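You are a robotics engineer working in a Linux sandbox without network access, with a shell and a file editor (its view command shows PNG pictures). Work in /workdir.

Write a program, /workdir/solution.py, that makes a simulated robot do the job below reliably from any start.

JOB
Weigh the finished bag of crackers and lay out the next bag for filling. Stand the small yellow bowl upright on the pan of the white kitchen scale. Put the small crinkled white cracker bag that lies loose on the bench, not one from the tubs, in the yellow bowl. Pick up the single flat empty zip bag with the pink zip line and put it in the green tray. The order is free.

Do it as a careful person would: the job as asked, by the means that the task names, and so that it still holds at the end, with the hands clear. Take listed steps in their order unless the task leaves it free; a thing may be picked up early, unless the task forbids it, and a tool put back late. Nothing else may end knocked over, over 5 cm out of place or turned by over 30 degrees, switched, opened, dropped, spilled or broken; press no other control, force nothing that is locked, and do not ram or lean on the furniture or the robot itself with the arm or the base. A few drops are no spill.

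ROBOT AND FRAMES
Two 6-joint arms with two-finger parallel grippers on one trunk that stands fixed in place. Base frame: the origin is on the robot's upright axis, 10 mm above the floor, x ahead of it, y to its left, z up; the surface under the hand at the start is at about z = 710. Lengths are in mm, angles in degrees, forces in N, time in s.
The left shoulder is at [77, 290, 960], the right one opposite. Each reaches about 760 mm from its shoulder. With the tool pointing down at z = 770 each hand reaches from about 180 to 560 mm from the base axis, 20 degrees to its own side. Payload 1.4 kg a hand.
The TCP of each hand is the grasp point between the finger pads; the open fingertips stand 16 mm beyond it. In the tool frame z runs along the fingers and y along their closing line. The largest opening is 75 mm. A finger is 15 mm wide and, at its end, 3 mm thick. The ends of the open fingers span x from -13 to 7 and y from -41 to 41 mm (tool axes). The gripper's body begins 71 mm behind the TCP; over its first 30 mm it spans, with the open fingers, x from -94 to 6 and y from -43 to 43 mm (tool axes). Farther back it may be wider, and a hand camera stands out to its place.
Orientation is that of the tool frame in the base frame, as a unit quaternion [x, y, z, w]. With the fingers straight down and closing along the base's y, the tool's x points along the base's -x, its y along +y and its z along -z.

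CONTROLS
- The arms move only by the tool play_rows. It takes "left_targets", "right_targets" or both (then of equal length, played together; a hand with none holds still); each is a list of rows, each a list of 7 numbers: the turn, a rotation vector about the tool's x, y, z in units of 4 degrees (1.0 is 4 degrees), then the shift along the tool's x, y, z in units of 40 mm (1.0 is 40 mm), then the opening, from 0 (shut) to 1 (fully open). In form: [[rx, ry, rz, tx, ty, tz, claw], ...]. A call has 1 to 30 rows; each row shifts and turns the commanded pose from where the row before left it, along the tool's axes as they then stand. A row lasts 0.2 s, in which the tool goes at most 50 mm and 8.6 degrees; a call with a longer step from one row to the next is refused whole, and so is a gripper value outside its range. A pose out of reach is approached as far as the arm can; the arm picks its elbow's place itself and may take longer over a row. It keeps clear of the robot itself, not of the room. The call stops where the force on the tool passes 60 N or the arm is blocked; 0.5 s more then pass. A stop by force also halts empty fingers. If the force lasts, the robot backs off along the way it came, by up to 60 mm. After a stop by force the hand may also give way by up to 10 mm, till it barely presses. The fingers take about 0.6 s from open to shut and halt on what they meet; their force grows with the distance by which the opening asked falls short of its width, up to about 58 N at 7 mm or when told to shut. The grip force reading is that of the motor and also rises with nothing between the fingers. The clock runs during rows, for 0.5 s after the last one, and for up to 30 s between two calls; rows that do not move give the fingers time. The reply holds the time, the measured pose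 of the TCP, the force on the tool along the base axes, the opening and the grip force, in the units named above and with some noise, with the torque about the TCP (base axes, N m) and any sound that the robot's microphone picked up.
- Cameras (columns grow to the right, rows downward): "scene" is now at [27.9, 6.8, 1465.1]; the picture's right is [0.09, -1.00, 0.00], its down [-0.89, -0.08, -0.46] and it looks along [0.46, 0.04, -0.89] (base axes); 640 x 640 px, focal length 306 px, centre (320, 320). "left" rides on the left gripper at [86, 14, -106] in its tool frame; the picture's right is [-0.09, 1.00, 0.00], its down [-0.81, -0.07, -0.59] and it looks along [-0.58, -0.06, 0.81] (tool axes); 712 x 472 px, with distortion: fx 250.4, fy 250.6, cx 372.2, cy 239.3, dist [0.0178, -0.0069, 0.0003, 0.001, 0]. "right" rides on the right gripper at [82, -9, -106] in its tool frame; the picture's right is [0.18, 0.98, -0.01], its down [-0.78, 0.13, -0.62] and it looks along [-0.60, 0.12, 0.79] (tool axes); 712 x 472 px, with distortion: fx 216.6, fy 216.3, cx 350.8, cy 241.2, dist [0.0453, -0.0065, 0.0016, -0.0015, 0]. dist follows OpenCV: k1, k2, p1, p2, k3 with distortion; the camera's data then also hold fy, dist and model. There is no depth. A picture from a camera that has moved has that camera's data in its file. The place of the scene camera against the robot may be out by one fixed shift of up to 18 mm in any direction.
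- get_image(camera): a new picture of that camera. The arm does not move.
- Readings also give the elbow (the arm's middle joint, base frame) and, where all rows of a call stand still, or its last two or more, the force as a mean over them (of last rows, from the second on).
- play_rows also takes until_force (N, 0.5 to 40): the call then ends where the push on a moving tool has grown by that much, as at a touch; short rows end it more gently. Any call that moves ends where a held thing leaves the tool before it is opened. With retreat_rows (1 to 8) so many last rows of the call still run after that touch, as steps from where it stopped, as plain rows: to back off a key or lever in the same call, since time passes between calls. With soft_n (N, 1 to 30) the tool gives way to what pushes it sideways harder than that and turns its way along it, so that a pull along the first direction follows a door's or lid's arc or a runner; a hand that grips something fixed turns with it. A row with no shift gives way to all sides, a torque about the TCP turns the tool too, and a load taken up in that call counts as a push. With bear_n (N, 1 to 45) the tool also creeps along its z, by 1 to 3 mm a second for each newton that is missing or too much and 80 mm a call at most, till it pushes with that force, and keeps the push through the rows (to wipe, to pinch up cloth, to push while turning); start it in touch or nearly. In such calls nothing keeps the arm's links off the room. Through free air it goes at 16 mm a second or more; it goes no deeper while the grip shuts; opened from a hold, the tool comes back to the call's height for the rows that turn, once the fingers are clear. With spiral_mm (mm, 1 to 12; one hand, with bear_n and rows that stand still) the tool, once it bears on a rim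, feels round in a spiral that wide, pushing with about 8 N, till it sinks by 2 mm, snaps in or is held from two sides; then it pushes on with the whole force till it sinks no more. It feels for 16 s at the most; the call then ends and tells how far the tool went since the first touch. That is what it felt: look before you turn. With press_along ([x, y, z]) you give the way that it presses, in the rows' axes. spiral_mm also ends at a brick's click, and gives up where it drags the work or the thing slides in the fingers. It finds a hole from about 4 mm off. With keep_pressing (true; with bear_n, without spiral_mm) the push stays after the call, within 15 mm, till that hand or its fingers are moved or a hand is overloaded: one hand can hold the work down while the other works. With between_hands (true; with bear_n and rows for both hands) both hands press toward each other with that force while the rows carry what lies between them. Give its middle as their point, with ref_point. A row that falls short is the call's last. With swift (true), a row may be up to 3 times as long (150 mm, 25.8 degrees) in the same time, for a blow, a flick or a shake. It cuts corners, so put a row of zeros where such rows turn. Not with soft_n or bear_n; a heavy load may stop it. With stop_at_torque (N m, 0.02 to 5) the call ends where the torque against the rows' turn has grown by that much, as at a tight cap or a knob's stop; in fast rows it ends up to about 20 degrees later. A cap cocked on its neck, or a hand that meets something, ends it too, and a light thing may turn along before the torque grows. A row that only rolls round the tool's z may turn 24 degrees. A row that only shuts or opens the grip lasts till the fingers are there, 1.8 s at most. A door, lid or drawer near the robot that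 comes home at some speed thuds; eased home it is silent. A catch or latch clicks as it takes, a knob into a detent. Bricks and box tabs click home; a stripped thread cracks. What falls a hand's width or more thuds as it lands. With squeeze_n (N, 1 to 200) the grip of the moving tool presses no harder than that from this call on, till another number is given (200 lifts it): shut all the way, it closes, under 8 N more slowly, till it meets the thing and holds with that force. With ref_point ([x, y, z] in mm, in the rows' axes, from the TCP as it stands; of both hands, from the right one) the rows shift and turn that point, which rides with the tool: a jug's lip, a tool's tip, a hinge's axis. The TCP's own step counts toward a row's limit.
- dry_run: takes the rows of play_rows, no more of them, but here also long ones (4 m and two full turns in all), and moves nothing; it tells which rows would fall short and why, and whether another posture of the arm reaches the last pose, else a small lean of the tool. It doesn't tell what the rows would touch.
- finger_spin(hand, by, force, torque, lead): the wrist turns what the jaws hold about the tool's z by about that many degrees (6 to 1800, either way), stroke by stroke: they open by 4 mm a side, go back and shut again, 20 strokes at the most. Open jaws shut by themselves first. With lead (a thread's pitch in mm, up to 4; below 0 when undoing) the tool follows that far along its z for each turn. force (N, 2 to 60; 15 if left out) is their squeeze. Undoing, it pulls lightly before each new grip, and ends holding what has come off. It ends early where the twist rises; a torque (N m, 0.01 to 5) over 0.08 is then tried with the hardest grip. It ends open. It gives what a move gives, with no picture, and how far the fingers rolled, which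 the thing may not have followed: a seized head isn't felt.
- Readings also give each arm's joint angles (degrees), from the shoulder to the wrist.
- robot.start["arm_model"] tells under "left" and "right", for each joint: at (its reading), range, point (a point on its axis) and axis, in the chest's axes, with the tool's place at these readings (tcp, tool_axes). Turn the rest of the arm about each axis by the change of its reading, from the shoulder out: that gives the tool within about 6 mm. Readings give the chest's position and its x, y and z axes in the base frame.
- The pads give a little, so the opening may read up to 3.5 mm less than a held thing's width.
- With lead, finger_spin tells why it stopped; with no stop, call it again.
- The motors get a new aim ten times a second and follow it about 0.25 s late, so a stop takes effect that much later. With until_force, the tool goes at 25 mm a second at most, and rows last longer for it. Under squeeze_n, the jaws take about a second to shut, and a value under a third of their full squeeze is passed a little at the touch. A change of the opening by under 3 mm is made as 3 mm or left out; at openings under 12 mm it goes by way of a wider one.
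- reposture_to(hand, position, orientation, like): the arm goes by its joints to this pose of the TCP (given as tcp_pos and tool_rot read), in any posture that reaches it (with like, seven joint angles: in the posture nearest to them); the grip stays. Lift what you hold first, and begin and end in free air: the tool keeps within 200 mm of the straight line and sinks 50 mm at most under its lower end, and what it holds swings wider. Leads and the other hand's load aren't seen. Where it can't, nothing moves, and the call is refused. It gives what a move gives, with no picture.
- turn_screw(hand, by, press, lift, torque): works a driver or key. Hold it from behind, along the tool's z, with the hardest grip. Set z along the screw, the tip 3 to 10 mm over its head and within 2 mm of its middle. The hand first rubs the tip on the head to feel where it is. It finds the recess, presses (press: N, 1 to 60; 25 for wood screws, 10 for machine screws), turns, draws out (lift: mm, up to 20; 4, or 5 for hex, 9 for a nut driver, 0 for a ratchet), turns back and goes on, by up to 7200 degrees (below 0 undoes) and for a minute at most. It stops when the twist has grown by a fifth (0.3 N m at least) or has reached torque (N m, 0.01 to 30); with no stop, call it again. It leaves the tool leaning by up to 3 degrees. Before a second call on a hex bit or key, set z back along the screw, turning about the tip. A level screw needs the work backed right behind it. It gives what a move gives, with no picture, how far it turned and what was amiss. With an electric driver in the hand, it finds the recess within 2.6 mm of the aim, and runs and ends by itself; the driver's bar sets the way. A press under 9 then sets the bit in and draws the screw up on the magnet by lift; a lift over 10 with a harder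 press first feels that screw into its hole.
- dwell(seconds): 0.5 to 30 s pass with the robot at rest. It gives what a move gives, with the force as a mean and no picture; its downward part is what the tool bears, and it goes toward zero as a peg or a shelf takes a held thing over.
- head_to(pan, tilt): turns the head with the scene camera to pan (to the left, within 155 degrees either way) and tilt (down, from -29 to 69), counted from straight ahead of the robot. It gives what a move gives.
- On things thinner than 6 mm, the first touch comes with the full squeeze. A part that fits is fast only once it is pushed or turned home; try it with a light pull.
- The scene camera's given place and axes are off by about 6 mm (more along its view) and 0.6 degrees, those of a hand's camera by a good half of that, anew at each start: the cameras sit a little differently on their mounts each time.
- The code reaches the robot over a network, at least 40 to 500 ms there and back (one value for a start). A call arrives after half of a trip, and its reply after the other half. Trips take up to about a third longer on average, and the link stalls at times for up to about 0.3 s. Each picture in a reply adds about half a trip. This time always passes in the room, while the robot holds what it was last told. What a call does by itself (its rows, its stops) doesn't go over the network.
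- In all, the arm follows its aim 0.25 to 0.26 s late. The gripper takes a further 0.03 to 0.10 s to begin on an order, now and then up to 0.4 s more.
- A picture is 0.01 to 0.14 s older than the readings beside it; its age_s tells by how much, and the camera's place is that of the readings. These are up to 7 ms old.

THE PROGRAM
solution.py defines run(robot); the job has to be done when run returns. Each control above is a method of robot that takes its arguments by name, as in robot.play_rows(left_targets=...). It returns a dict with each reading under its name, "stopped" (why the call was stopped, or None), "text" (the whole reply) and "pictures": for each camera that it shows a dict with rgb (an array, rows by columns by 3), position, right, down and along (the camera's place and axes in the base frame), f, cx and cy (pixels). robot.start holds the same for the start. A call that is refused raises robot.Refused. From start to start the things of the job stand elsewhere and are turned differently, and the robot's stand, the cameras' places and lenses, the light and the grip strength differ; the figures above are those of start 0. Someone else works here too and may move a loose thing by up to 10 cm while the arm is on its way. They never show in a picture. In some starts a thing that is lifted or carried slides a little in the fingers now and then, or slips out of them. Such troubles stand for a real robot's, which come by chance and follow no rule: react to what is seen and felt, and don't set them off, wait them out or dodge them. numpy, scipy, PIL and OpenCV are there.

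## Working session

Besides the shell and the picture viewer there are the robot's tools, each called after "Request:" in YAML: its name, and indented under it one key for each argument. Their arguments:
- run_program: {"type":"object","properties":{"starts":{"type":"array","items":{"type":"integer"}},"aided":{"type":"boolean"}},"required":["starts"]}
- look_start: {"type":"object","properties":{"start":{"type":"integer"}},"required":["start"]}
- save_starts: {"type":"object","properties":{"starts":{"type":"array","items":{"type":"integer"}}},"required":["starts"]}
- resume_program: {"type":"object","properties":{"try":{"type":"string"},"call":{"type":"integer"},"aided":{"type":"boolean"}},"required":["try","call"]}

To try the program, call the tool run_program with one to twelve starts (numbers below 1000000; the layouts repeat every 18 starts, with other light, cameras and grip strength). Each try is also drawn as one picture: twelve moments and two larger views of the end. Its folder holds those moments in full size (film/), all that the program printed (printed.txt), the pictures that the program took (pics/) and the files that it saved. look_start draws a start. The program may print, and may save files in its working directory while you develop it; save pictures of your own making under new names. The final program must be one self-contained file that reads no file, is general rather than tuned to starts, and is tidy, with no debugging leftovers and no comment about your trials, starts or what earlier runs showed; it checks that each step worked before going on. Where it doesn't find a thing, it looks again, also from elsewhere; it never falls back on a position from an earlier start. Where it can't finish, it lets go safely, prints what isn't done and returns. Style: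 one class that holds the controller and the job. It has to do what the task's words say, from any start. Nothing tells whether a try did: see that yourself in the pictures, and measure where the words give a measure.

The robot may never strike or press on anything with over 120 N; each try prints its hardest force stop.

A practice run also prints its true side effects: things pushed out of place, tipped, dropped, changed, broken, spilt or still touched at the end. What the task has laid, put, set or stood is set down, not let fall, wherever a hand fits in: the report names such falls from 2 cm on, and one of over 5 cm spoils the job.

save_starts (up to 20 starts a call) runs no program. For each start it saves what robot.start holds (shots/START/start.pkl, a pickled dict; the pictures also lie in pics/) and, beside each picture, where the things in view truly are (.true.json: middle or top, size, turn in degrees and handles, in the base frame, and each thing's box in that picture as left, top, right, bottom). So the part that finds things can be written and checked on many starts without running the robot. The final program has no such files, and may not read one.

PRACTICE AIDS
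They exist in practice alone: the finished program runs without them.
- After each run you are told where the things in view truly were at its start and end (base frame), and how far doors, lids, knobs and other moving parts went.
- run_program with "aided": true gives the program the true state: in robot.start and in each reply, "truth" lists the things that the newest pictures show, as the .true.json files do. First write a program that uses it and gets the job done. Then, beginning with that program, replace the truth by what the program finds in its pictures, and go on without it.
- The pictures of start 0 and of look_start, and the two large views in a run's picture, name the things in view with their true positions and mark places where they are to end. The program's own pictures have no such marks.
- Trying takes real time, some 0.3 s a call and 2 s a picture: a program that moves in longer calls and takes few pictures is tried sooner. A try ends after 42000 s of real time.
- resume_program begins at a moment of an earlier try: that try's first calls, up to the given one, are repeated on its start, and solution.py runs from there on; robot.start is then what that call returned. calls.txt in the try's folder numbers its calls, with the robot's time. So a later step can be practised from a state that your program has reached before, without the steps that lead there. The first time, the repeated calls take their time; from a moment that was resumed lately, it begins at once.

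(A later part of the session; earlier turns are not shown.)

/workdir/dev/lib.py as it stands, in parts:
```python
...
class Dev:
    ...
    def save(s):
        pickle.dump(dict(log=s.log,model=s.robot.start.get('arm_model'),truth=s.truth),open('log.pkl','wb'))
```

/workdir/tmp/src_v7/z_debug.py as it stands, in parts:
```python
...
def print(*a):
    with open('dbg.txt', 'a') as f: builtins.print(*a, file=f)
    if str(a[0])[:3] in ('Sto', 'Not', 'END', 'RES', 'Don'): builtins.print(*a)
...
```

View /workdir/tmp/vz.png

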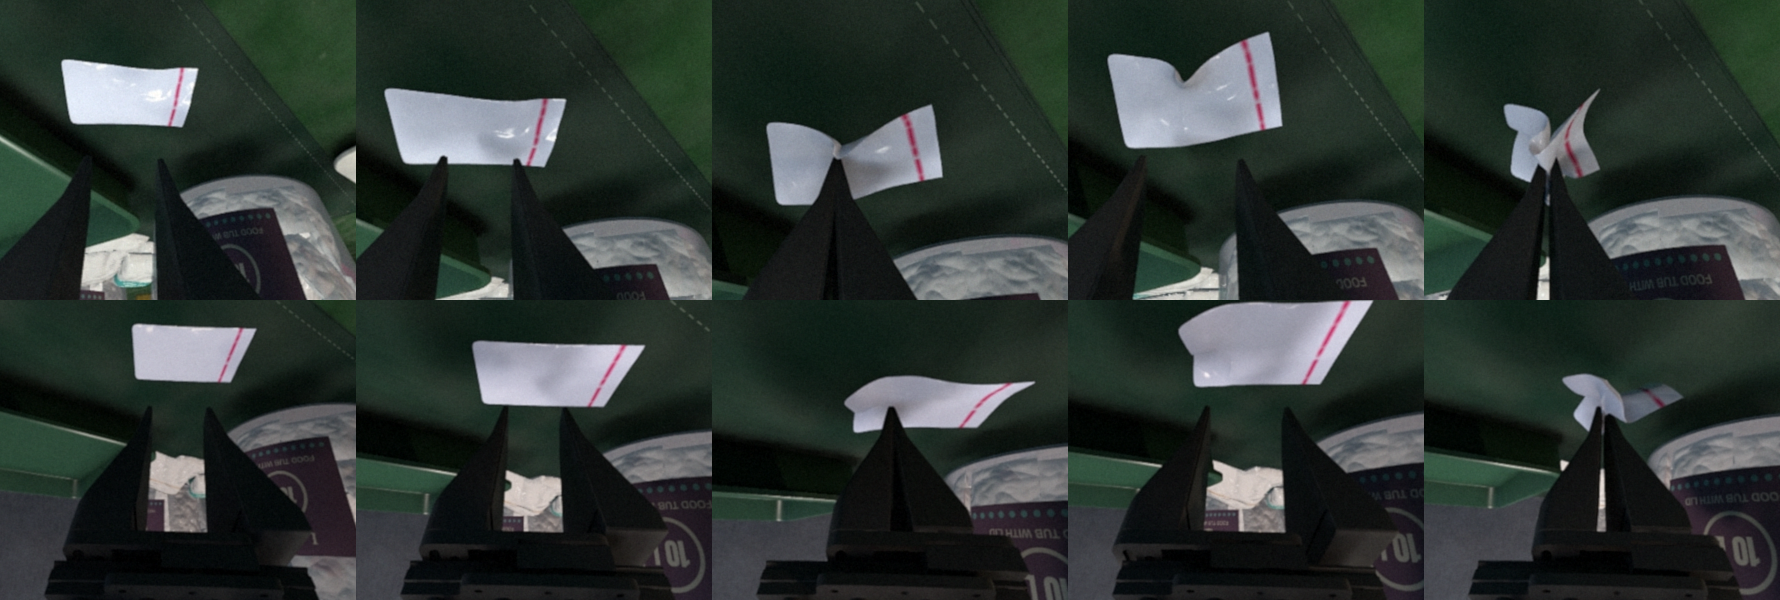

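```bash
cd /workdir && python3 -c "
from PIL import Image, ImageDraw
import glob,os
ds=sorted(glob.glob('runs/055_*')+glob.glob('runs/056_*'))
W=Image.new('RGB',(450*4,225*6))
for i,d in enumerate(ds):
    f=sorted(glob.glob(d+'/pics/*_scene.png'))[-1]
    im=Image.open(f).convert('RGB').crop((180,180,480,330)).resize((450,225),Image.LANCZOS)
    ImageDraw.Draw(im).text((3,3),d[-5:],fill='yellow')
    W.paste(im,((i%4)*450,(i//4)*225))
    seq=''.join(os.path.basename(p)[4] for p in sorted(glob.glob(d+'/pics/*.png')))
    print(d[-5:],seq[7:], open(d+'/printed.txt').read().strip().replace('\n',' | '))
W.save('tmp/ends.png')
"
```

```text
81000 sllslslslsllslslslslsrrsrsrsrs 
81001 slllslslslsllslslslsllslslslsrrsrrsrsrsrsrs 
81002 sllslslslsllslslslsrrsrrsrsrsrs 
81003 slllsllsllslslslsllsllslslslslsllslslslslslslllslslsrrsrrsrsrsrs Stopped a step: there is no clear way to the bowl | Stopped a step: the left hand has no clear way
81004 srrsrsrsrsllslslslsrrsrrsrsrsrs 
81005 sllslslslsllslslslsrrsrrsrsrsrs 
81006 sllsllsllslslslsllslslslslsrrsrsrsrs Stopped a step: the cracker bag is not held
81007 srrsrsrsrsrsllslslslsrrsrrsrsrsrsrs 
81008 srrsrsrsrsllslslslsrrsrrsrsrsrs 
81009 srrsrsrsrsllslslslslsrrsrsrsrs 
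81010 sllslslslsllslslslslsrrsrsrsrs 
81011 slllslslslsllslslslsrrsrrsrsrsrs 
81012 srrsrsrsrsrsllslslslsrrsrrrrsrsrsrs 
81013 slllslslslsslslsllslslslslsrrsrsrsrsrs 
81014 sllslslslsllslslslsrrsrsrsrs 
81015 sllslslslslsllslslslslsrrsrrsrsrsrsrsrs 
81016 srrsrsrsrslllslslslsrrsrsrsrs 
81017 sllslslslsllslslslsrrsrrsrsrsrs 
81018 sllslslslsllslslslslsrrsrsrsrs 
81019 slllslslslsllslslslsrrsrrrrsrsrsrsrs 
81020 sllslslslsllslslslsrrsrrsrsrsrs 
81021 slllslslsllsrrsrsrsrsllslslslslsrrsrrsrsrsrs Stopped a step: there is no clear way to the bowl
81022 srrrsrsrsrsllslslslsrrsrrsrsrsrs 
81023 sllslslslsllslslslsrrsrrsrsrsrs 
```

View /workdir/tmp/ends.png

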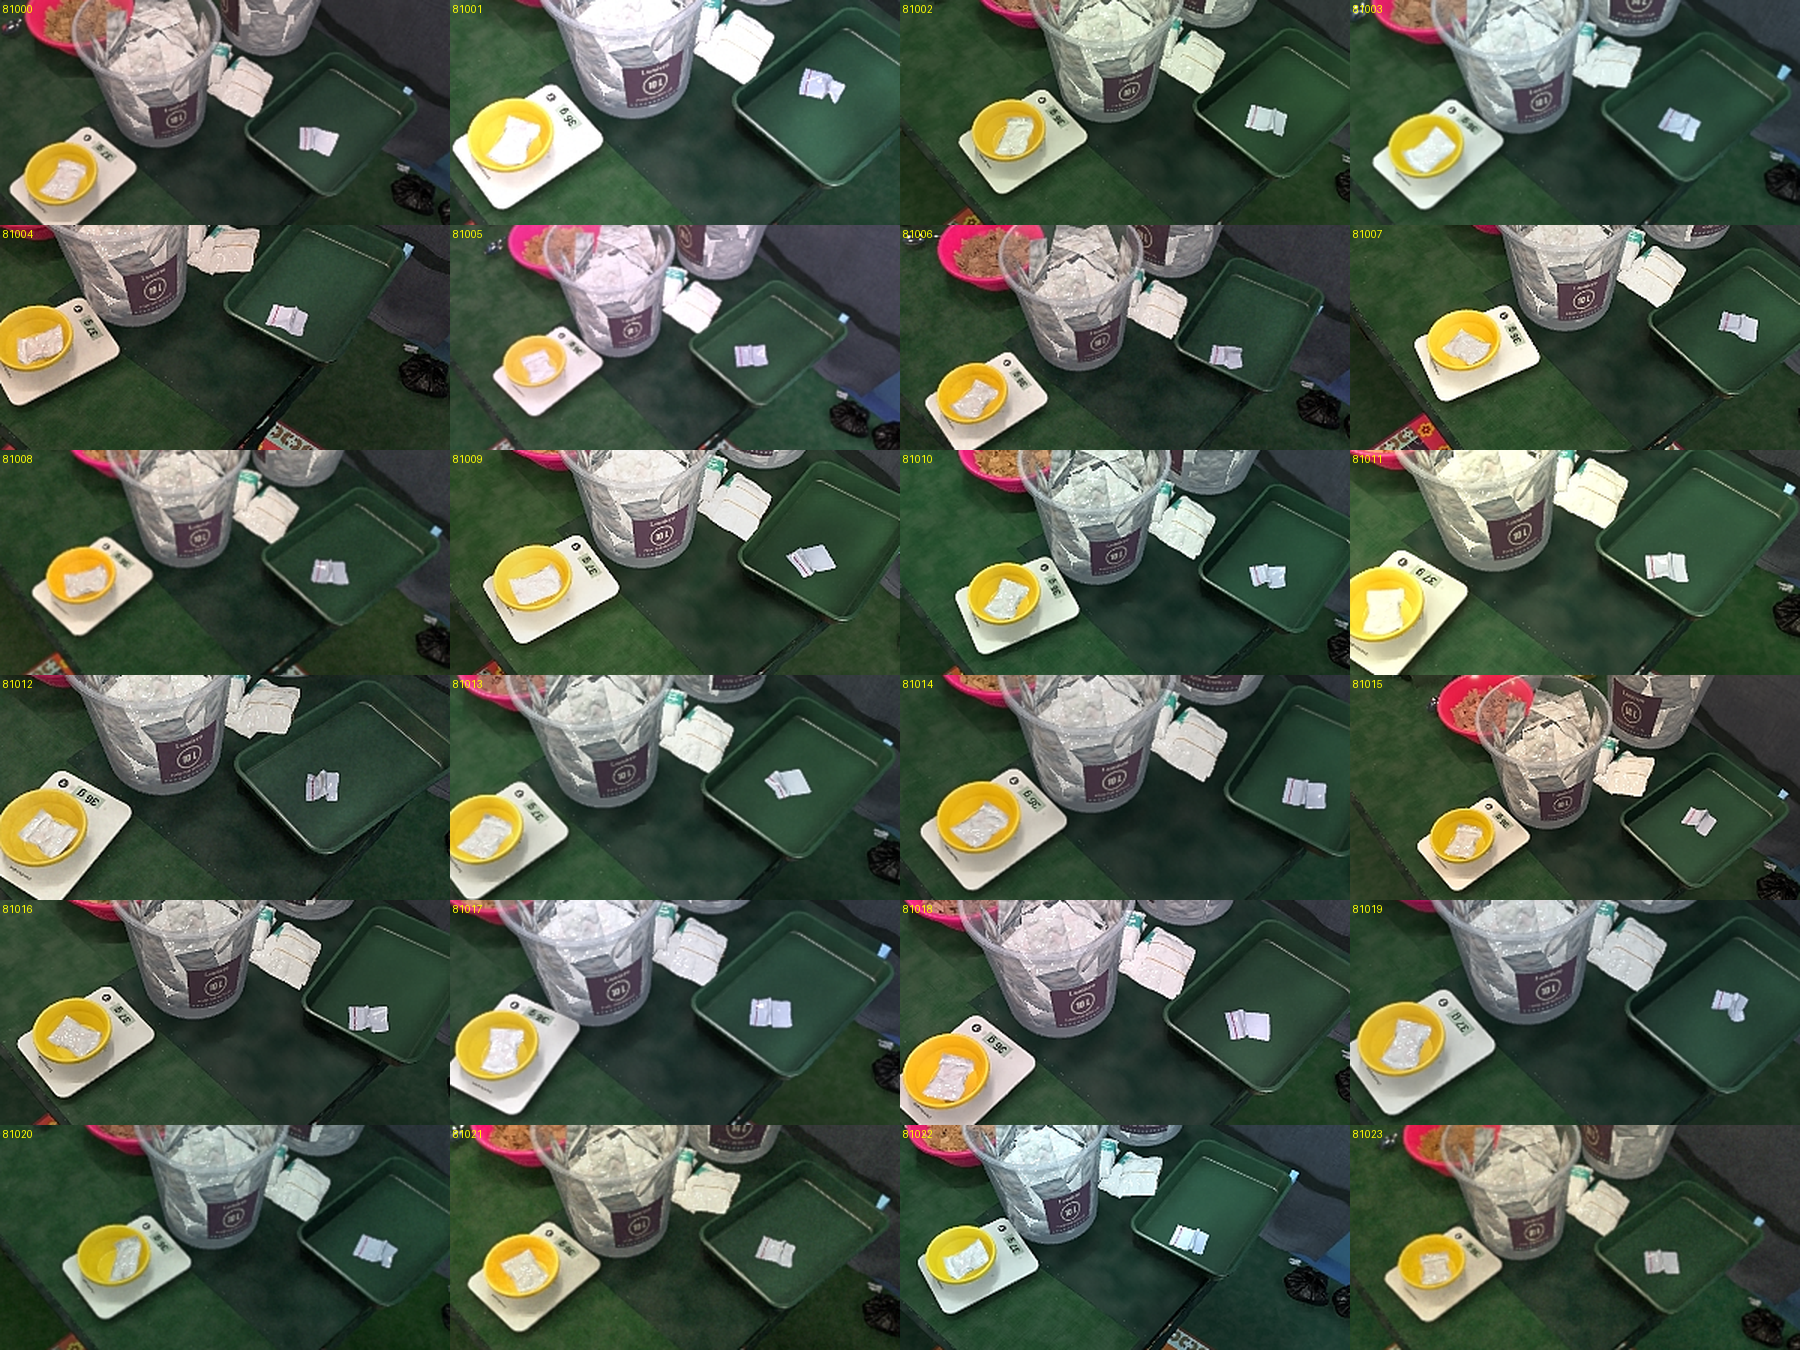

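```bash
cd /workdir && python3 -c "
from PIL import Image, ImageDraw
import glob,os
for d,n in (('runs/055_start81001',14),('runs/055_start81003',26),('runs/056_start81013',12)):
    fs=sorted(glob.glob(d+'/pics/*_scene.png'))[1:n+1]
    cols=7
    W=Image.new('RGB',(260*cols,220*((len(fs)+cols-1)//cols)))
    for i,f in enumerate(fs):
        im=Image.open(f).convert('RGB').crop((170,225,365,390)).resize((260,220),Image.LANCZOS)
        ImageDraw.Draw(im).text((3,3),os.path.basename(f)[:3],fill='yellow')
        W.paste(im,((i%cols)*260,(i//cols)*220))
    W.save('tmp/s'+d[-5:]+'.png')
a=[Image.open(f'tmp/s{s}.png') for s in (81001,81003,81013)]
W=Image.new('RGB',(a[0].width,sum(x.height+10 for x in a)),'white');y=0
for x in a: W.paste(x,(0,y)); y+=x.height+10
W.save('tmp/extra.png')
"
```

```text
(no output)
```

View /workdir/tmp/extra.png

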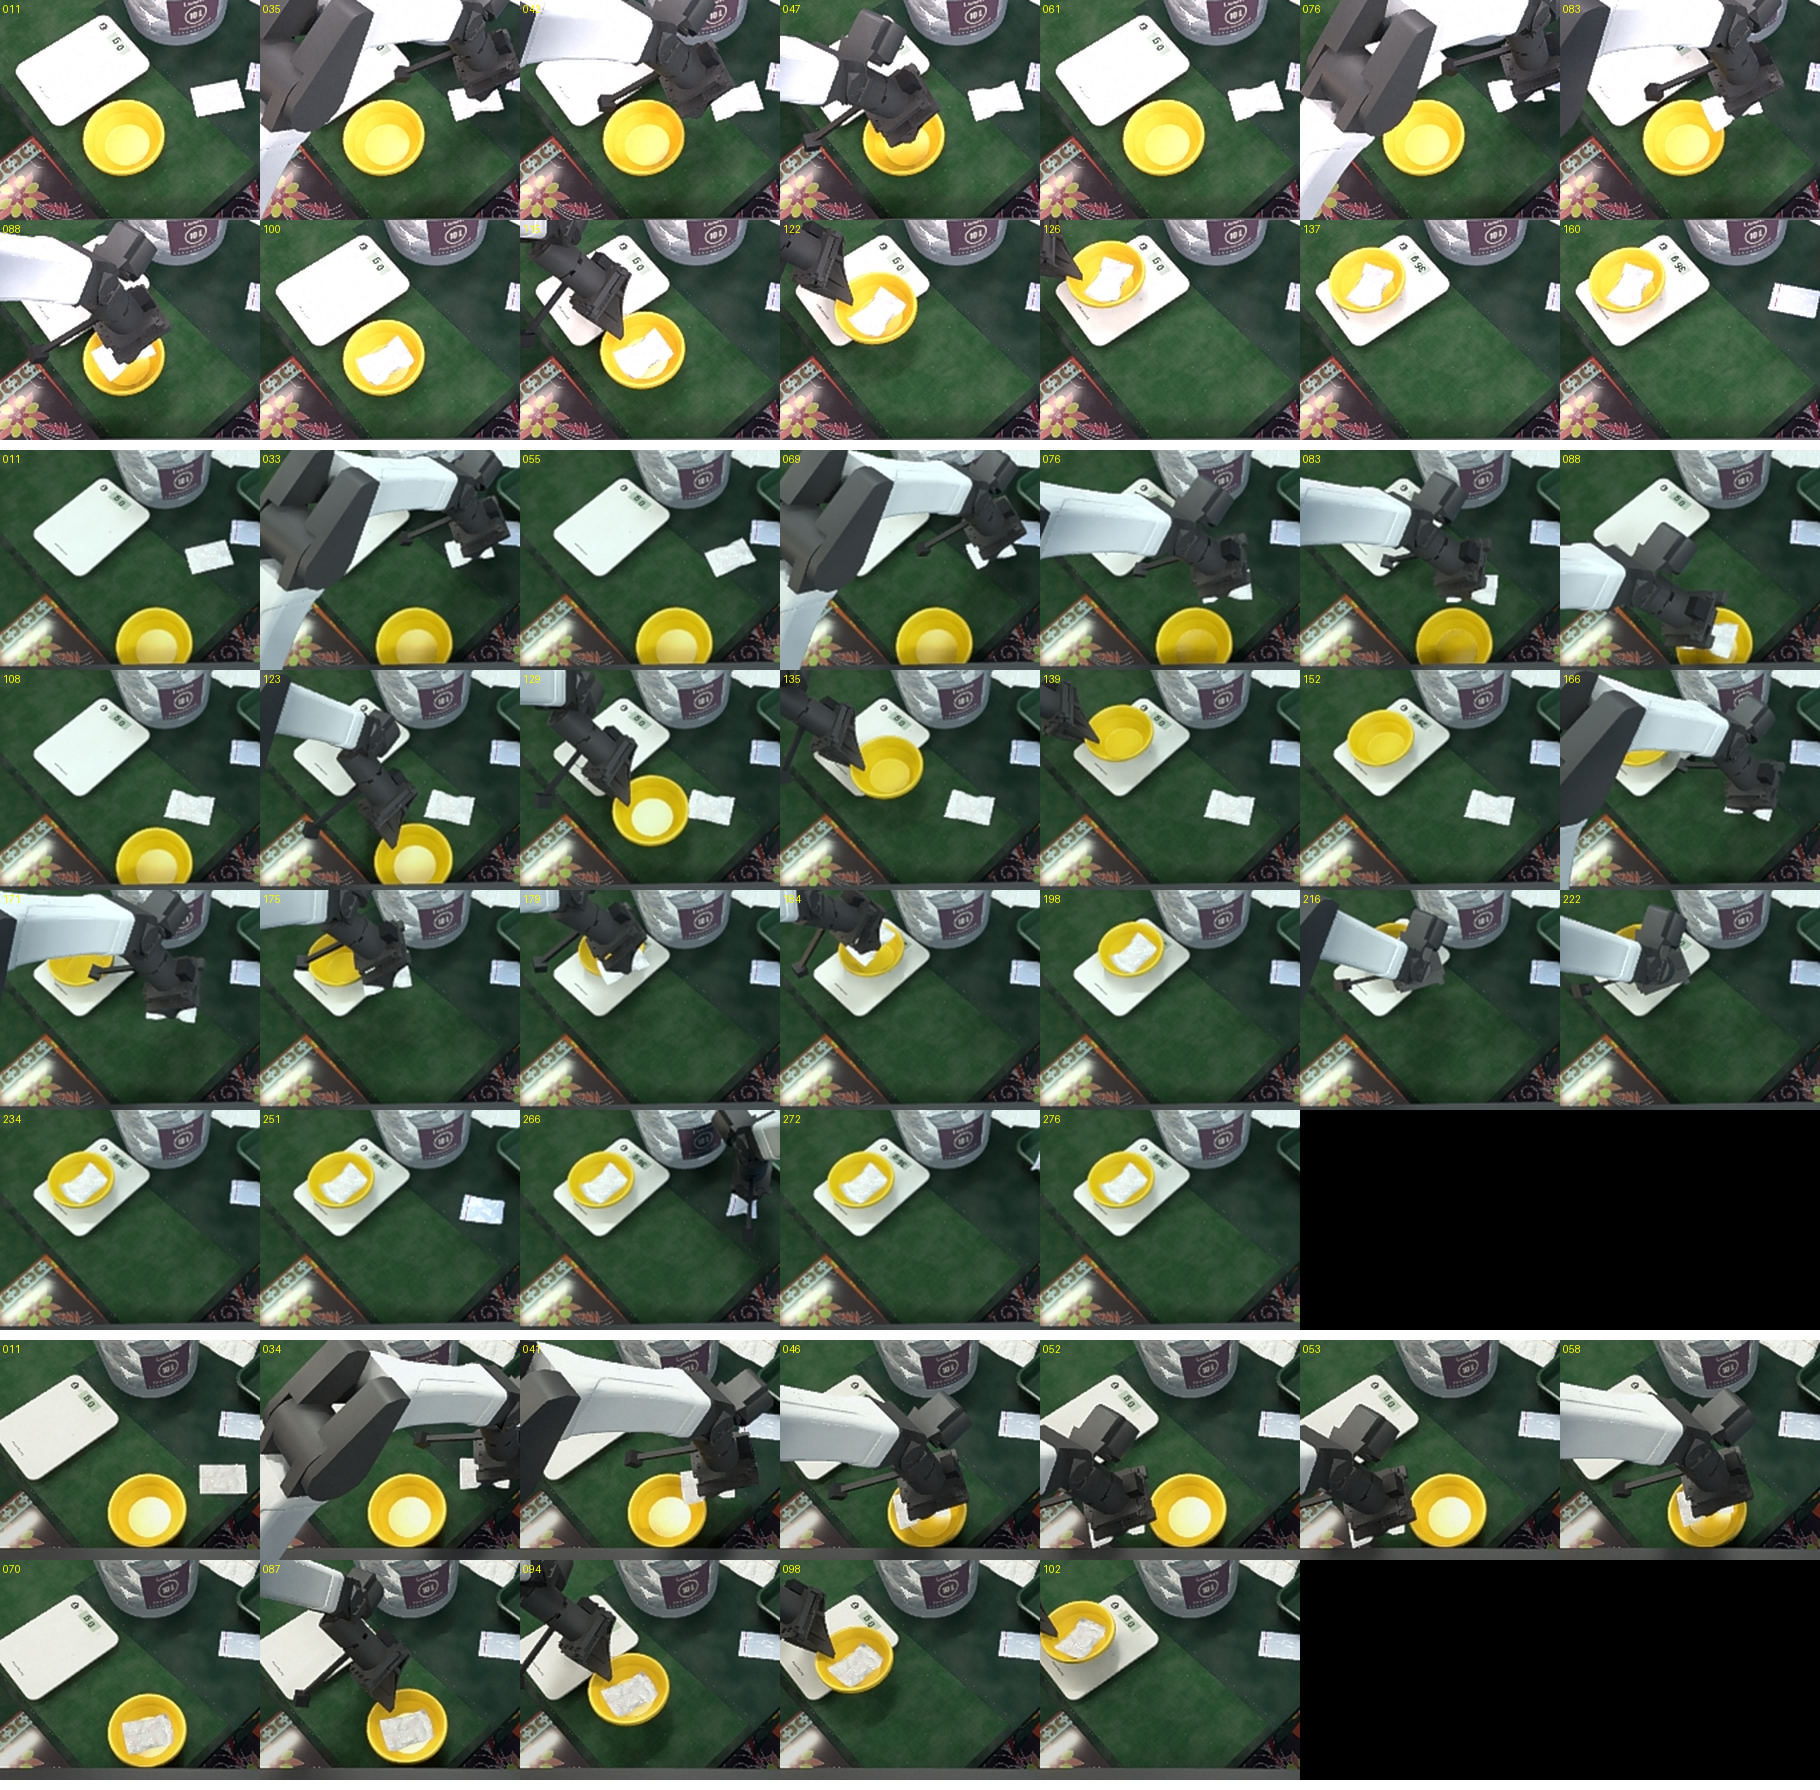

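```bash
cd /workdir && ls runs/055_start81001/pics | grep left.png | tr '\n' ' '; python3 -c "
from PIL import Image, ImageDraw
import glob,os
fs=sorted(glob.glob('runs/055_start81001/pics/*_left.png'))[3:12]
W=Image.new('RGB',(534*3,354*3))
for i,f in enumerate(fs):
    im=Image.open(f).convert('RGB').resize((534,354),Image.LANCZOS)
    ImageDraw.Draw(im).text((3,3),os.path.basename(f)[:3],fill='red')
    W.paste(im,((i%3)*534,(i//3)*354))
W.save('tmp/v81001.png')
"; cat src/b_see.py
```

```text
000_left.png 002_left.png 005_left.png 018_left.png 024_left.png 029_left.png 036_left.png 043_left.png 048_left.png 066_left.png 070_left.png 077_left.png 084_left.png 089_left.png 104_left.png 109_left.png 116_left.png 123_left.png 127_left.png     # ---------------------------------------------------------------- geometry

    @staticmethod
    def turn(x=0.0, y=0.0, z=0.0):
        """The rotation matrix of a rotation vector given in degrees."""
        return cv2.Rodrigues(np.radians([x, y, z], dtype=float))[0]

    @staticmethod
    def degrees(rot):
        """The rotation vector of a rotation matrix, in degrees."""
        return np.degrees(Rotation.from_matrix(rot).as_rotvec())

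    @staticmethod
    def beyond(ring, points):
        """How far points lie outside a rounded rectangle; negative within it."""
        length, width, radius = ring[:3]
        a = np.abs(points[..., 0]) - length / 2 + radius
        b = np.abs(points[..., 1]) - width / 2 + radius
        return np.hypot(a.clip(0), b.clip(0)) + np.maximum(a, b).clip(max=0) - radius

    @staticmethod
    def contour(ring, count=80):
        """Evenly spaced points round a rounded rectangle, anticlockwise."""
        length, width, radius, height = ring
        angle = (np.arange(4)[:, None] + np.linspace(0.001, 0.999, 16)).ravel() * np.pi / 2
        out = np.c_[np.cos(angle), np.sin(angle)]
        path = out * radius + np.sign(out) * [length / 2 - radius, width / 2 - radius]
        path = np.r_[path, path[:1]]
        run = np.r_[0, np.linalg.norm(np.diff(path, axis=0), axis=1).cumsum()]
        at = np.linspace(0, run[-1], count, endpoint=False)
        return np.c_[np.interp(at, run, path[:, 0]), np.interp(at, run, path[:, 1]),
                     np.full(count, height)]

    # --------------------------------------------------------------------- map
    # A thing: x, y, height over the bench, two tilts, yaw, two sizes in percent.
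    # A camera: the shift and the turn from its read place to its true one.

    def assume(self, name, values, spread):
        """Set the leading entries of a map item, forgetting what was known of them."""
        index = self.slot[name][:len(values)]
        self.state[index] = values
        self.cov[index, :] = self.cov[:, index] = 0
        self.cov[index, index] = np.square(spread)

    def frame(self, name):
        """The middle of a thing's foot and its axes."""
        x, y, lift, tilt_x, tilt_y, yaw = self.state[self.slot[name][:6]]
        return np.array([x, y, self.state[0] + lift]), self.turn(tilt_x, tilt_y) @ self.turn(z=yaw)

    def placed(self, name, points):
        """Where points of a thing's shape are in the map."""
        foot, axes = self.frame(name)
        size = 1 + self.state[self.slot[name][6:]] / 100
        return foot + (points * [*size, size.mean()]) @ axes.T

    def outside(self, name, points):
        """How far points lie outside a thing's outline, seen from above."""
        foot, axes = self.frame(name)
        return self.beyond(SHAPES[name][0], (points[..., :2] - foot[:2]) @ axes[:2, :2])

    def holds(self, name):
        return self.load is not None and self.load.name == name

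    def creased(self, name):
        """Whether a thing has lost its outline: the zip bag has, once it was pinched."""
        return name == "zip bag" and name in self.handled

    def read_pose(self, hand):
        return (np.array(self.reading[f"{hand}_tcp_pos"], float),
                Rotation.from_quat(self.reading[f"{hand}_tool_rot"]).as_matrix())

    def pose(self, hand):
        """The tool's pose in the map: its reading, corrected by what its camera saw."""
        pos, rot = self.read_pose(hand)
        error = self.state[self.slot[hand]]
        return pos + error[:3], self.turn(*error[3:]) @ rot

    @staticmethod
    def gripper(gap):
        """The corners of the two wedge-shaped fingers and of their rail, in tool axes."""
        finger = np.array([(x, gap / 2 + y, z) for back, thick, z in ((-5, 3, 16), (-94, 34, -60))
                           for x in (7, back) for y in (0, thick)], float)
        rail = np.array([(x, y, z) for z in (-58, -112) for x in (-94, -5) for y in (-50, 50)], float)
        return finger, finger * [1, -1, 1], rail

    # ---------------------------------------------------------------- pictures

    def eye(self, view):
        """A picture's camera place and axes in the map."""
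        error = self.state[self.slot[view.camera]]
        turn = self.turn(*error[3:])
        return view.pivot + error[:3] + turn @ (view.place - view.pivot), turn @ view.axes

    def project(self, view, points):
        """The pixels of map points; those beside or behind the camera land far outside."""
        place, axes = self.eye(view)
        local = (points - place) @ axes
        depth = np.maximum(local[..., 2], np.hypot(local[..., 0], local[..., 1]) / 8 + 1e-6)
        x, y = local[..., 0] / depth, local[..., 1] / depth
        k1, k2, p1, p2, k3 = view.dist
        r = np.minimum(x * x + y * y, view.widest)
        gain = 1 + r * (k1 + r * (k2 + r * k3))
        bent = (x * gain + 2 * p1 * x * y + p2 * (r + 2 * x * x),
                y * gain + 2 * p2 * x * y + p1 * (r + 2 * y * y))
        return np.stack(bent, axis=-1) * view.focal + view.centre

    def shadow(self, view, points, margin=0):
        """The pixels that a convex solid covers."""
        mask = np.zeros(view.white.shape, np.uint8)
        hull = cv2.convexHull(self.project(view, points).round().astype(np.int32))
        cv2.fillConvexPoly(mask, hull, 1)
        cv2.polylines(mask, [hull], True, 1, 2 * margin + 1)
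        return mask > 0

    def silhouette(self, view, name, margin=0):
        points = np.concatenate([self.contour(ring) for ring in SHAPES[name]])
        return self.shadow(view, self.placed(name, points), margin)

    def from_above(self, view, image, height):
        """An image laid on a level plane over the bench, on the search grid."""
        plane = np.dstack([GRID, np.full(GRID.shape[:2], self.state[0] + height)])
        pixels = self.project(view, plane).astype(np.float32)
        return cv2.remap(image.astype(np.float32), pixels, None, cv2.INTER_LINEAR)

    @staticmethod
    def white_balance(rgb):
        """The gain of each colour that makes the palest things white; burnt-out pixels tell nothing of it."""
        pixels = np.reshape(rgb, (-1, 3))
        exposure = np.clip(245 / np.percentile(pixels[:, 1], 99), 1, 1.6)
        pixels = pixels[pixels.max(1) < 240]
        palest = pixels[pixels.min(1) >= np.percentile(pixels.min(1), 98)].mean(0)
        return np.float32(exposure * palest[1] / palest)

    def developed(self, camera, raw):
        """A picture balanced and smoothed, with a burnt-out colour raised to the brightest of its pixel."""
        rgb = np.float32(raw) * self.gain[camera]
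        burnt = ((np.float32(raw) - 242) / 11).clip(0, 1)
        return cv2.GaussianBlur(rgb + burnt * (rgb.max(2, keepdims=True) - rgb), (0, 0), 0.8)

    def picture(self, camera):
        """Take a picture, sort its colours and mark what the robot itself hides."""
        shot = self.robot.get_image(camera=camera)["pictures"][camera]
        rgb = self.developed(camera, shot["rgb"])
        red, green, blue = np.moveaxis(rgb, 2, 0)
        pale, bright = rgb.min(2), rgb.max(2)
        yellow = np.minimum(red, 1.3 * green) - blue
        place = pivot = np.array(shot["position"], float)
        tool = None
        if camera in SIDES:
            pivot, tool = self.read_pose(camera)
            place = place - tool @ self.mount[camera]
        focal = np.array([shot["f"], shot.get("fy", shot["f"])], float)
        centre = np.array([shot["cx"], shot["cy"]]) - 0.5
        view = SimpleNamespace(
            camera=camera, place=place, pivot=pivot, tool=tool, focal=focal, centre=centre,
            axes=np.array([shot["right"], shot["down"], shot["along"]], float).T,
            dist=shot.get("dist", np.zeros(5)), widest=1.1 * np.sum((centre / focal) ** 2),
            white=pale > np.maximum(0.68 * bright, 0.6 * cv2.dilate(pale, np.ones((5, 5)))).clip(115),
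            dull=pale < 85,
            yellow=(yellow > 70) & (yellow > 0.4 * bright),
            green=(green > 1.1 * red) & (green > 0.9 * blue) & (bright < 170) | (bright < 50),
            pink=((red + blue) / 2 - green) / (bright + 1),
            contrast={**dict.fromkeys(SHAPES, pale), "bowl": yellow, "tray": 4 * (green - 0.7 * red)},
            shade=np.log(rgb + 15))
        view.hidden = self.robot_shadow(view)
        return view

    def robot_shadow(self, view):
        """The pixels covered by the robot and by a bag that it holds."""
        cube = np.array(list(product((-1, 1), repeat=3)))
        solids = [PLATE[0] + cube * PLATE[1]] if view.camera == "scene" else []
        for hand in SIDES if view.camera == "scene" else [view.camera]:
            pos, rot = self.pose(hand)
            solids += [pos + part @ rot.T for part in self.gripper(self.reading[f"{hand}_finger_gap"])]
            if self.load and self.load.hand == hand and self.load.name in BAGS:
                solids.append(pos + ([0, 0, 14] + cube * [52, 46, 16]) @ rot.T)
            if view.camera == "scene":
                arm = [pos + rot @ [-44, 0, -110], pos + rot @ [-44, 0, -240],
                       self.reading[f"{hand}_elbow"], [80, 300 * SIDES[hand], 960]]
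                solids += [np.r_[a + 38 * cube, b + 38 * cube] for a, b in zip(arm, arm[1:])]
                solids.append(pos + ([50, 0, -108] + cube * [55, 28, 18]) @ rot.T)
        return np.any([self.shadow(view, solid, 5) for solid in solids], axis=0)

    def calibrate(self, hand, views):
        """Find how a hand's camera truly sits, from the outline of the open fingers."""
        z = np.arange(-45.0, 11, 4)[:, None] + [0, 0.5]
        back, thick = (np.interp(z, FINGER[:, 0], FINGER[:, k]) for k in (1, 2))
        half = self.reading[f"{hand}_finger_gap"] / 2
        lines = np.concatenate([np.stack(np.broadcast_arrays(x, side * y, z), axis=-1)
                                for side in (1, -1) for x, y in ((7.7, half + thick), (back, half))])
        offsets = np.mgrid[-11:12, -8:8.1:0.8, -12:13].reshape(3, -1).T
        score = np.zeros(len(offsets))
        for view in views:
            tangent = np.diff(self.project(view, view.pivot + lines @ view.tool.T), axis=1)[:, 0]
            normal = tangent[:, ::-1] * [-1, 1] / np.linalg.norm(tangent, axis=1)[:, None]
            pixels = self.project(view, view.pivot + (lines[:, 0] + offsets[:, None]) @ view.tool.T)
            one, other = (cv2.remap(view.shade, np.float32(pixels + side * normal), None, cv2.INTER_LINEAR)
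                          for side in (-1.2, 1.2))
            score += np.sqrt(np.linalg.norm(one - other, axis=2)).mean(1)
        self.mount[hand] += offsets[score.argmax()]

    # ---------------------------------------------------------- finding things

    def stencils(self, ring):
        """For each turn of an outline, its distance map on a patch of the grid."""
        cells = int(np.hypot(*ring[:2]) / 2 / CELL) + 6
        patch = np.stack(np.mgrid[-cells:cells + 1, -cells:cells + 1], axis=-1) * CELL
        step = 180 if ring[0] == ring[1] else 10 if ring[0] < 150 else 4
        for yaw in range(-90, 90, step):
            yield yaw, self.beyond(ring, patch @ self.turn(z=yaw)[:2, :2])

    @staticmethod
    def average(image, weights):
        """The weighted mean of an image round each of its cells."""
        kernel = (weights / max(np.abs(weights).sum(), 1e-6)).astype(np.float32)
        return cv2.filter2D(image, -1, kernel, borderType=cv2.BORDER_CONSTANT)

    def favour(self, view, name, xy, yaw):
        """How likely a place is for a thing, by where it was last seen."""
        away = np.linalg.norm(xy - self.frame(name)[0][:2], axis=-1)
        if name not in self.known or self.holds(name):
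            return np.full_like(away, 0.75 * view.wide)
        length, width = SHAPES[name][0][:2]
        twist = abs((yaw - self.state[self.slot[name][5]] + 90) % 180 - 90) * (length != width)
        near = view.wide | (away < 65 if name in BAGS else away + 3 * twist < 170)
        return near * np.interp(np.hypot(away, twist), (0, 25, 55, 150, 200), (1, 0.95, 0.65, 0.6, 0.5))

    @staticmethod
    def best_place(scores, weights):
        """The best cell of a set of weighted score maps, one for each yaw."""
        yaw = max(scores, key=lambda key: (scores[key] * weights[key]).max())
        cell = np.unravel_index((scores[yaw] * weights[yaw]).argmax(), GRID.shape[:2])
        return SimpleNamespace(score=scores[yaw][cell], weight=weights[yaw][cell], xy=GRID[cell], yaw=yaw)

    def match_colour(self, ring, inner, outer):
        """Score maps for an outline filled with a colour and surrounded by another."""
        deep, wide = (18, 32) if ring[0] == ring[1] else (40, 15)
        scores = {}
        for yaw, depth in self.stencils(ring):
            inside = (depth < 0) & (depth > -deep)
            fill = self.average(inner, inside).clip(0)
            if ring[0] > 100:  # a large thing is known by half of it
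                fill /= self.average(np.abs(inner), inside).clip(0.5)
            scores[yaw] = fill * self.average(outer, (depth > 4) & (depth < wide)).clip(0)
        return scores

    def evidence(self, view, colour, unseen, height, excused=False, ground=1.0):
        """From above: what speaks for a thing's inside, and what for its surroundings."""
        inner = np.where(unseen, 0, np.where(colour, 1, np.where(excused, 0, -1)))
        outer = np.where(unseen, 0.6, np.where(colour, -1, ground))
        return self.from_above(view, inner, height), self.from_above(view, outer - 0.6, height) + 0.6

    def match_outline(self, view, name, colour, unseen):
        """Score maps for a rim that shows as an edge round a field of about one colour."""
        ring = SHAPES[name][0]
        shade = cv2.GaussianBlur(self.from_above(view, view.shade, ring[3]), (0, 0), 0.8)
        seen = cv2.erode(self.from_above(view, ~unseen, ring[3]), np.ones((7, 7)))
        slope = np.gradient(shade, axis=0) + 1j * np.gradient(shade, axis=1)
        field = (slope ** 2).sum(2)
        field = (seen * field / (np.abs(field) + 0.05 ** 2)).astype(np.complex64)
        fill = self.from_above(view, np.where(colour | unseen, 0, -1), ring[3]) + 1
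        scores = {}
        for yaw, depth in self.stencils(ring):
            normal = np.gradient(depth, CELL, axis=0) + 1j * np.gradient(depth, CELL, axis=1)
            rim = np.exp(-0.5 * ((depth + 1) / 3) ** 2) * normal ** 2
            rim /= np.abs(rim).sum()
            edge = sum(self.average(part(field).copy(), part(rim)) * np.abs(part(rim)).sum()
                       for part in (np.real, np.imag))
            scores[yaw] = edge / self.average(seen, np.abs(rim)).clip(0.5) * self.average(fill, depth < -40) ** 2
        return scores

    def match_thing(self, view, name, unseen):
< truncated lines 273-308 >
...lift - SHAPES[name][0][3]) / (place[2] - height)
            return place[:2] + (spot.xy - place[:2]) * along

        lift, goal = 0.0, GOALS.get(name)
        if goal:
            lift = self.rest_height(name, sighted(self.state[self.slot[goal][2]] + FLOORS[goal]))
        return sighted(lift), lift

    def note(self, view, name, spot, height):
        """Enter a thing that was found on the plane at that height."""
        xy, lift = self.settle(view, name, spot, height)
        slot = self.slot[name]
        yaw = self.state[slot[5]] + (spot.yaw - self.state[slot[5]] + 90) % 180 - 90
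        self.state[slot[[0, 1, 5]]] = *xy, yaw
        askew = name in self.handled and -45 < self.outside(GOALS[name], xy) < 50
        if name not in self.known or name in self.handled or abs(lift - self.state[slot[2]]) > 3:
            self.assume(name, [*xy, lift, 0, 0, yaw], [30, 30, *([6, 6, 6] if askew else [0.6, 0.3, 0.3]), 20])
            view.before[slot] = self.state[slot]
        self.known.add(name)
        self.first_place.setdefault(name, xy)

    def spot_things(self, view):
        """Find the large things roughly; returns their names."""
        found, unseen = [], view.hidden
        for name in ("bowl", "tub", "scale", "tray"):
            # A hand's camera is mostly too near the tub and the tray to see them whole.
            sought = view.camera == "scene" or {"tub": name not in self.known, "tray": view.wide}.get(name, True)
            if sought and not self.holds(name):
                scores = self.match_thing(view, name, unseen)
                spot = self.best_place(scores, {yaw: self.favour(view, name, GRID, yaw) for yaw in scores})
                view.__dict__.setdefault("spots", {})[name] = spot #DEV
                if spot.score * spot.weight > LEAST_SCORE and (name != "tray" or spot.score > LEAST_RIM):
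                    self.note(view, name, spot, SHAPES[name][0][3] + self.state[self.slot[name][2]])
                    found.append(name)
            if name in self.known and name in ("bowl", "tub"):
                unseen = unseen | self.silhouette(view, name, 3)
        return found

    def spot_bags(self, view):
        """Find the two loose bags roughly, telling them apart by the pink zip line."""
        cover = {name: self.silhouette(view, name, 3) & (name in self.known)
                 for name in SHAPES if name not in BAGS}
        unseen = view.hidden | (cover["tub"] | cover["scale"]) & ~cover["bowl"]
        holders = cover["bowl"] | cover["tray"]
        ground = np.where(cover["bowl"] | (holders | view.green) & view.dull, 1, 0 if view.wide else 0.4)
        inner, outer = self.evidence(view, view.white, unseen, 5, holders, ground)
        white = cv2.morphologyEx(inner, cv2.MORPH_CLOSE, np.ones((5, 5))) > 0.9
        if self.creased("zip bag"):
            inner = np.where(self.outside("zip bag", GRID) < 150, inner.clip(0), inner)
        ring, spots = SHAPES["zip bag"][0], []
        weights = {yaw: np.maximum(*(self.favour(view, name, GRID, yaw) for name in BAGS))
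                   for yaw, _ in self.stencils(ring)}
        while len(spots) < 5:
            spot = self.best_place(self.match_colour(ring, inner, outer), weights)
            if spot.score * spot.weight < LEAST_SCORE / 3:
                break
            taken = self.beyond(ring, (GRID - spot.xy) @ self.turn(z=spot.yaw)[:2, :2]) < 4
            spot.pink = self.pink_line(view, taken & white)
            spot.middle = np.average(GRID[taken], 0, inner[taken].clip(1e-6))
            spots.append(spot)
            inner[taken] = inner[taken].clip(max=0)
            outer[taken] = outer[taken].clip(np.interp(spot.score, (0.25, 0.4), (-1, 0.8)))
        view.bags = spots #DEV

        def merit(name, spot):
            if spot is None:
                return LEAST_SCORE
            within = any(other in self.known and self.outside(other, spot.xy) < -45 for other in FLOORS)
            if (within and name not in self.handled) or self.holds(name):
                return 0.0
            levels = (0.005, 0.014) if view.camera == "scene" else (0.012, 0.035)
            look = np.interp(spot.pink, levels, (0.45, 2.5) if name == "zip bag" else (1.0, 0.2))
            if not view.wide and name == "zip bag":
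                look = max(look, 0.9)  # a finger may hide the line
            value = spot.score * look * self.favour(view, name, spot.xy, spot.yaw)
            # The bowl's floor can shine white, so a bag seen anywhere else comes first.
            return min(value, 1.2 * LEAST_SCORE) if self.outside("bowl", spot.xy) < -35 else value

        pairs = [(a, b) for a, b in product([None, *spots], repeat=2) if a is None or a is not b]
        best = max(pairs, key=lambda pair: sum(map(merit, BAGS, pair)))
        found = {name: spot for name, spot in zip(BAGS, best) if spot}
        for name, spot in found.items():
            if self.creased(name):
                spot.xy, spot.yaw = spot.middle, spot.yaw if view.wide else self.state[self.slot[name][5]]
            self.note(view, name, spot, 5)
        return list(found)

    # --------------------------------------------------------- fitting the map

    def edges(self, view, name, blocked, span):
        """Points of a thing's outline, each with the nearby image edge and its normal."""
        rings = SHAPES[name] if name == "tub" else SHAPES[name][:1]
        loops = [self.contour(ring) for ring in rings]
        points = np.concatenate(loops)
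        chord = np.concatenate([np.roll(loop, -1, 0) - np.roll(loop, 1, 0) for loop in loops])
        pixels = self.project(view, self.placed(name, points))
        tangent = self.project(view, self.placed(name, points + chord / 20)) - pixels
        normal = tangent[:, ::-1] * [-1, 1] / (np.linalg.norm(tangent, axis=1)[:, None] + 1e-9)
        steps = np.arange(-span - 2.5, span + 2.6, 0.5)
        probes = pixels[:, None] + normal[:, None] * steps[:, None]
        profile = map_coordinates(view.contrast[name], probes.T[::-1], order=1, mode="nearest").T
        drop, steps = profile[:, :-4] - profile[:, 4:], steps[2:-2]
        peak = (drop * np.exp(-0.5 * (steps / span) ** 2))[:, 3:-3].argmax(1)[:, None] + np.arange(7)
        drop = np.take_along_axis(drop, peak, 1)
        weight = (drop - drop[:, 3:4] / 2).clip(0) + 1e-6
        edge = pixels + normal * (np.average(steps[peak], 1, weight)[:, None] - BLOOM)
        good = drop[:, 3] > 15
        checks = [(blocked, at + side * normal) for at in (pixels, edge) for side in (-2, 2)]
        if name != "tray":
            checks.append((self.silhouette(view, name), pixels + 2 * normal))
        for mask, at in checks:
            good &= map_coordinates(mask.view(np.uint8), at.T[::-1], order=0, cval=1) == 0
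        return points[good], edge[good], normal[good]

    def misfit(self, view, name, points, edge, normal):
        return ((self.project(view, self.placed(name, points)) - edge) * normal).sum(1)

    def fit(self, view, names):
        """A Kalman update of the map from the outlines of the things in a picture.

        Each thing gets as much slack as it is seen to have moved by, so that one that was
        pushed does not drag the others or the camera along.
        """
        slack = np.zeros(len(self.state))
        lying = [self.slot[name][[0, 1, 5]] for name in names if not self.holds(name)]
        for index in lying:
            slack[index] = 30 ** 2
        for span in (12, 9, 6, 5, 4, 3, 3, 3):
            trust = np.linalg.inv(self.cov + np.diag(slack))
            info, pull = trust.copy(), trust @ (view.before - self.state)
            cover = {name: self.silhouette(view, name, 1) for name in self.known}
            for name in names:
                fronts = {"bowl": (), "tub": ("scale",), "tray": ("tub",)}.get(name, SHAPES)
                blocked = np.any([view.hidden] + [cover[other] for other in fronts
                                                  if other != name and other in cover], axis=0)
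                found = self.edges(view, name, blocked, span / 2 + 1 if view.camera == "scene" else span)
                if len(found[0]) < 8:
                    continue
                miss = self.misfit(view, name, *found)
                slopes = np.zeros((len(miss), len(self.state)))
                for index in np.r_[0, self.slot[view.camera], self.slot[name]]:
                    self.state[index] += 0.01
                    slopes[:, index] = (self.misfit(view, name, *found) - miss) / 0.01
                    self.state[index] -= 0.01
                noise = 0.3 + self.rough[name] * np.linalg.norm(slopes[:, self.slot[name][:3]], axis=1)
                weight = 0.2 / noise ** 2 / (1 + (miss / (noise * span / 2)) ** 2)
                info += slopes.T * weight @ slopes
                pull -= slopes.T * weight @ miss
            self.state += np.linalg.solve(info, pull)
            moved = slack * (trust @ (self.state - view.before))
            for index in lying:
                slack[index] = np.mean(moved[index] ** 2) + 0.1
        self.cov = np.linalg.inv(info)

    def drift(self, hand):
        """A hand's reading error changes with the arm's posture."""
        pos, rot = self.read_pose(hand)
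        change = 1.0
        if hand in self.last_view:
            old_pos, old_rot = self.last_view[hand]
            change = np.linalg.norm(pos - old_pos) / 400 + np.linalg.norm(self.degrees(rot @ old_rot.T)) / 100
        self.last_view[hand] = pos, rot
        self.cov[self.slot[hand], self.slot[hand]] += np.clip(change, 0.02, 1) * np.repeat([6.0, 2.5], 3) ** 2

    def gauge(self, view):
        """Guess the head's height over the bench: the one from which the things have their right size."""
        index = self.slot[view.camera][2]

        def match(error):
            self.state[index] = error
            return sum(max(map(np.max, self.match_thing(view, name, view.hidden).values()))
                       for name in ("tub", "scale", "tray"))

        self.state[index] = max(range(-30, 21, 10), key=match)

    def align(self, view):
        """Guess a hand's reading error: the one that lays the map's outlines on their colours."""
        index, spread = self.slot[view.camera], np.repeat([9.0, 3.0], 3)
        expected = best = self.state[index]
        probes = []
        for name in ("bowl", "scale", *BAGS):
            if name in self.known and not self.holds(name) and not self.creased(name):
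                colour = view.yellow if name == "bowl" else view.white
                rings = self.contour(SHAPES[name][0], 32) * [[[0.8, 0.8, 1]], [[1.2, 1.2, 1]]]
                probes.append((self.placed(name, rings), np.float32(np.where(view.hidden, 0, 2 * colour - 1))))

        def match(error):
            self.state[index] = error
            score = -0.02 * np.sum(((error - expected) / spread) ** 2)
            for rings, image in probes:
                inner, outer = cv2.remap(image, np.float32(self.project(view, rings)), None, cv2.INTER_NEAREST)
                score += np.mean((inner > 0) & (outer < 0))
            return score

        for width, samples in zip((1.2, 0.6, 0.3), np.random.default_rng(0).normal(size=(3, 400, 6))):
            best = max([best, *(best + width * spread * samples)], key=match)
        self.state[index] = best

    def find_display(self, view):
        """Add this picture's vote on which end of the scale has the display: the darker one."""
        strip = np.array(list(product(range(72, 96, 3), range(-64, 65, 4), [17])), float)
        shades = []
        for end in (1, -1):
            pixels = self.project(view, self.placed("scale", strip * [end, 1, 1])).T[::-1]
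            free = map_coordinates((view.hidden | view.yellow).view(np.uint8), pixels, order=0, cval=1) == 0
            if free.mean() < 0.7:
                return
            shades.append(np.percentile(map_coordinates(view.contrast["scale"], pixels, order=1)[free], 15))
        self.toward_display += self.frame("scale")[1][:, 0] * np.clip(shades[1] - shades[0], -30, 30)

    def follow_bowl(self, view):
        """Fit how the held bowl has swung about the fingers, with the rest of the map fixed."""
        grip, cov, index = self.load, self.cov, self.slot["bowl"][:6]
        pos, rot = self.pose(grip.hand)
        worth = np.where(view.hidden, 0, view.yellow - 0.4)

        def cover(axes):
            grip.axes = axes
            self.carry_along()
            return worth[self.silhouette(view, "bowl")].sum()

        grip.axes = max([grip.axes @ self.turn(x, y) for x, y in product(range(-30, 31, 5), repeat=2)], key=cover)
        self.carry_along()
        swing = 6 * np.c_[np.radians(np.cross(np.eye(3), self.frame("bowl")[0] - pos)), np.eye(3)]
        self.cov = 1e-4 * np.eye(len(cov))
        self.cov[np.ix_(index, index)] = swing.T @ swing + 2 * np.eye(6)
        view.before = self.state.copy()
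        self.fit(view, ["bowl"])
        self.cov = cov
        foot, axes = self.frame("bowl")
        grip.offset, grip.axes = (pos - foot) @ axes, axes.T @ rot

    def carry_along(self):
        """Enter the load at the place where the hand now has it."""
        foot, axes = self.held_frame()
        angles = np.degrees([np.arcsin(-axes[1, 2]), np.arcsin(axes[0, 2]), np.arctan2(axes[1, 0], axes[0, 0])])
        self.assume(self.load.name, [*(foot - self.state[0] * UP), *angles], np.full(6, 15))

    def look(self, camera, wide=False):
        """Take a picture and bring the map up to date; view.seen names what it shows.

        Only a wide look searches the whole bench. If the camera's place turns out to have
        been well off, the picture is read again from the better one.
        """
        if camera in SIDES:
            self.drift(camera)
        if self.load:
            self.carry_along()
        view = self.picture(camera)
        view.wide = wide
        state, cov, known = self.state.copy(), self.cov, self.known
        things = np.concatenate([self.slot[name] for name in SHAPES])
        if camera in SIDES:
            self.align(view)
        elif not self.known:
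            self.gauge(view)
        for _ in range(3):
            self.state[things], self.cov, self.known = state[things], cov.copy(), set(known)
            view.before, guess = state.copy(), self.state[self.slot[camera]]
            view.seen = self.spot_things(view) + self.spot_bags(view)
            self.fit(view, [name for name in view.seen
                            if name not in BAGS or self.state[self.slot[name][2]] < 3 and not self.creased(name)])
            if camera in SIDES:
                self.state[self.slot[camera]] = self.state[self.slot[camera]].clip(-MOST_ERROR, MOST_ERROR)
            if np.linalg.norm((self.state[self.slot[camera]] - guess) * np.repeat([1, 5], 3)) < 12:
                break
        if "scale" in view.seen and "bowl" not in self.handled:
            self.find_display(view)
        return view
```

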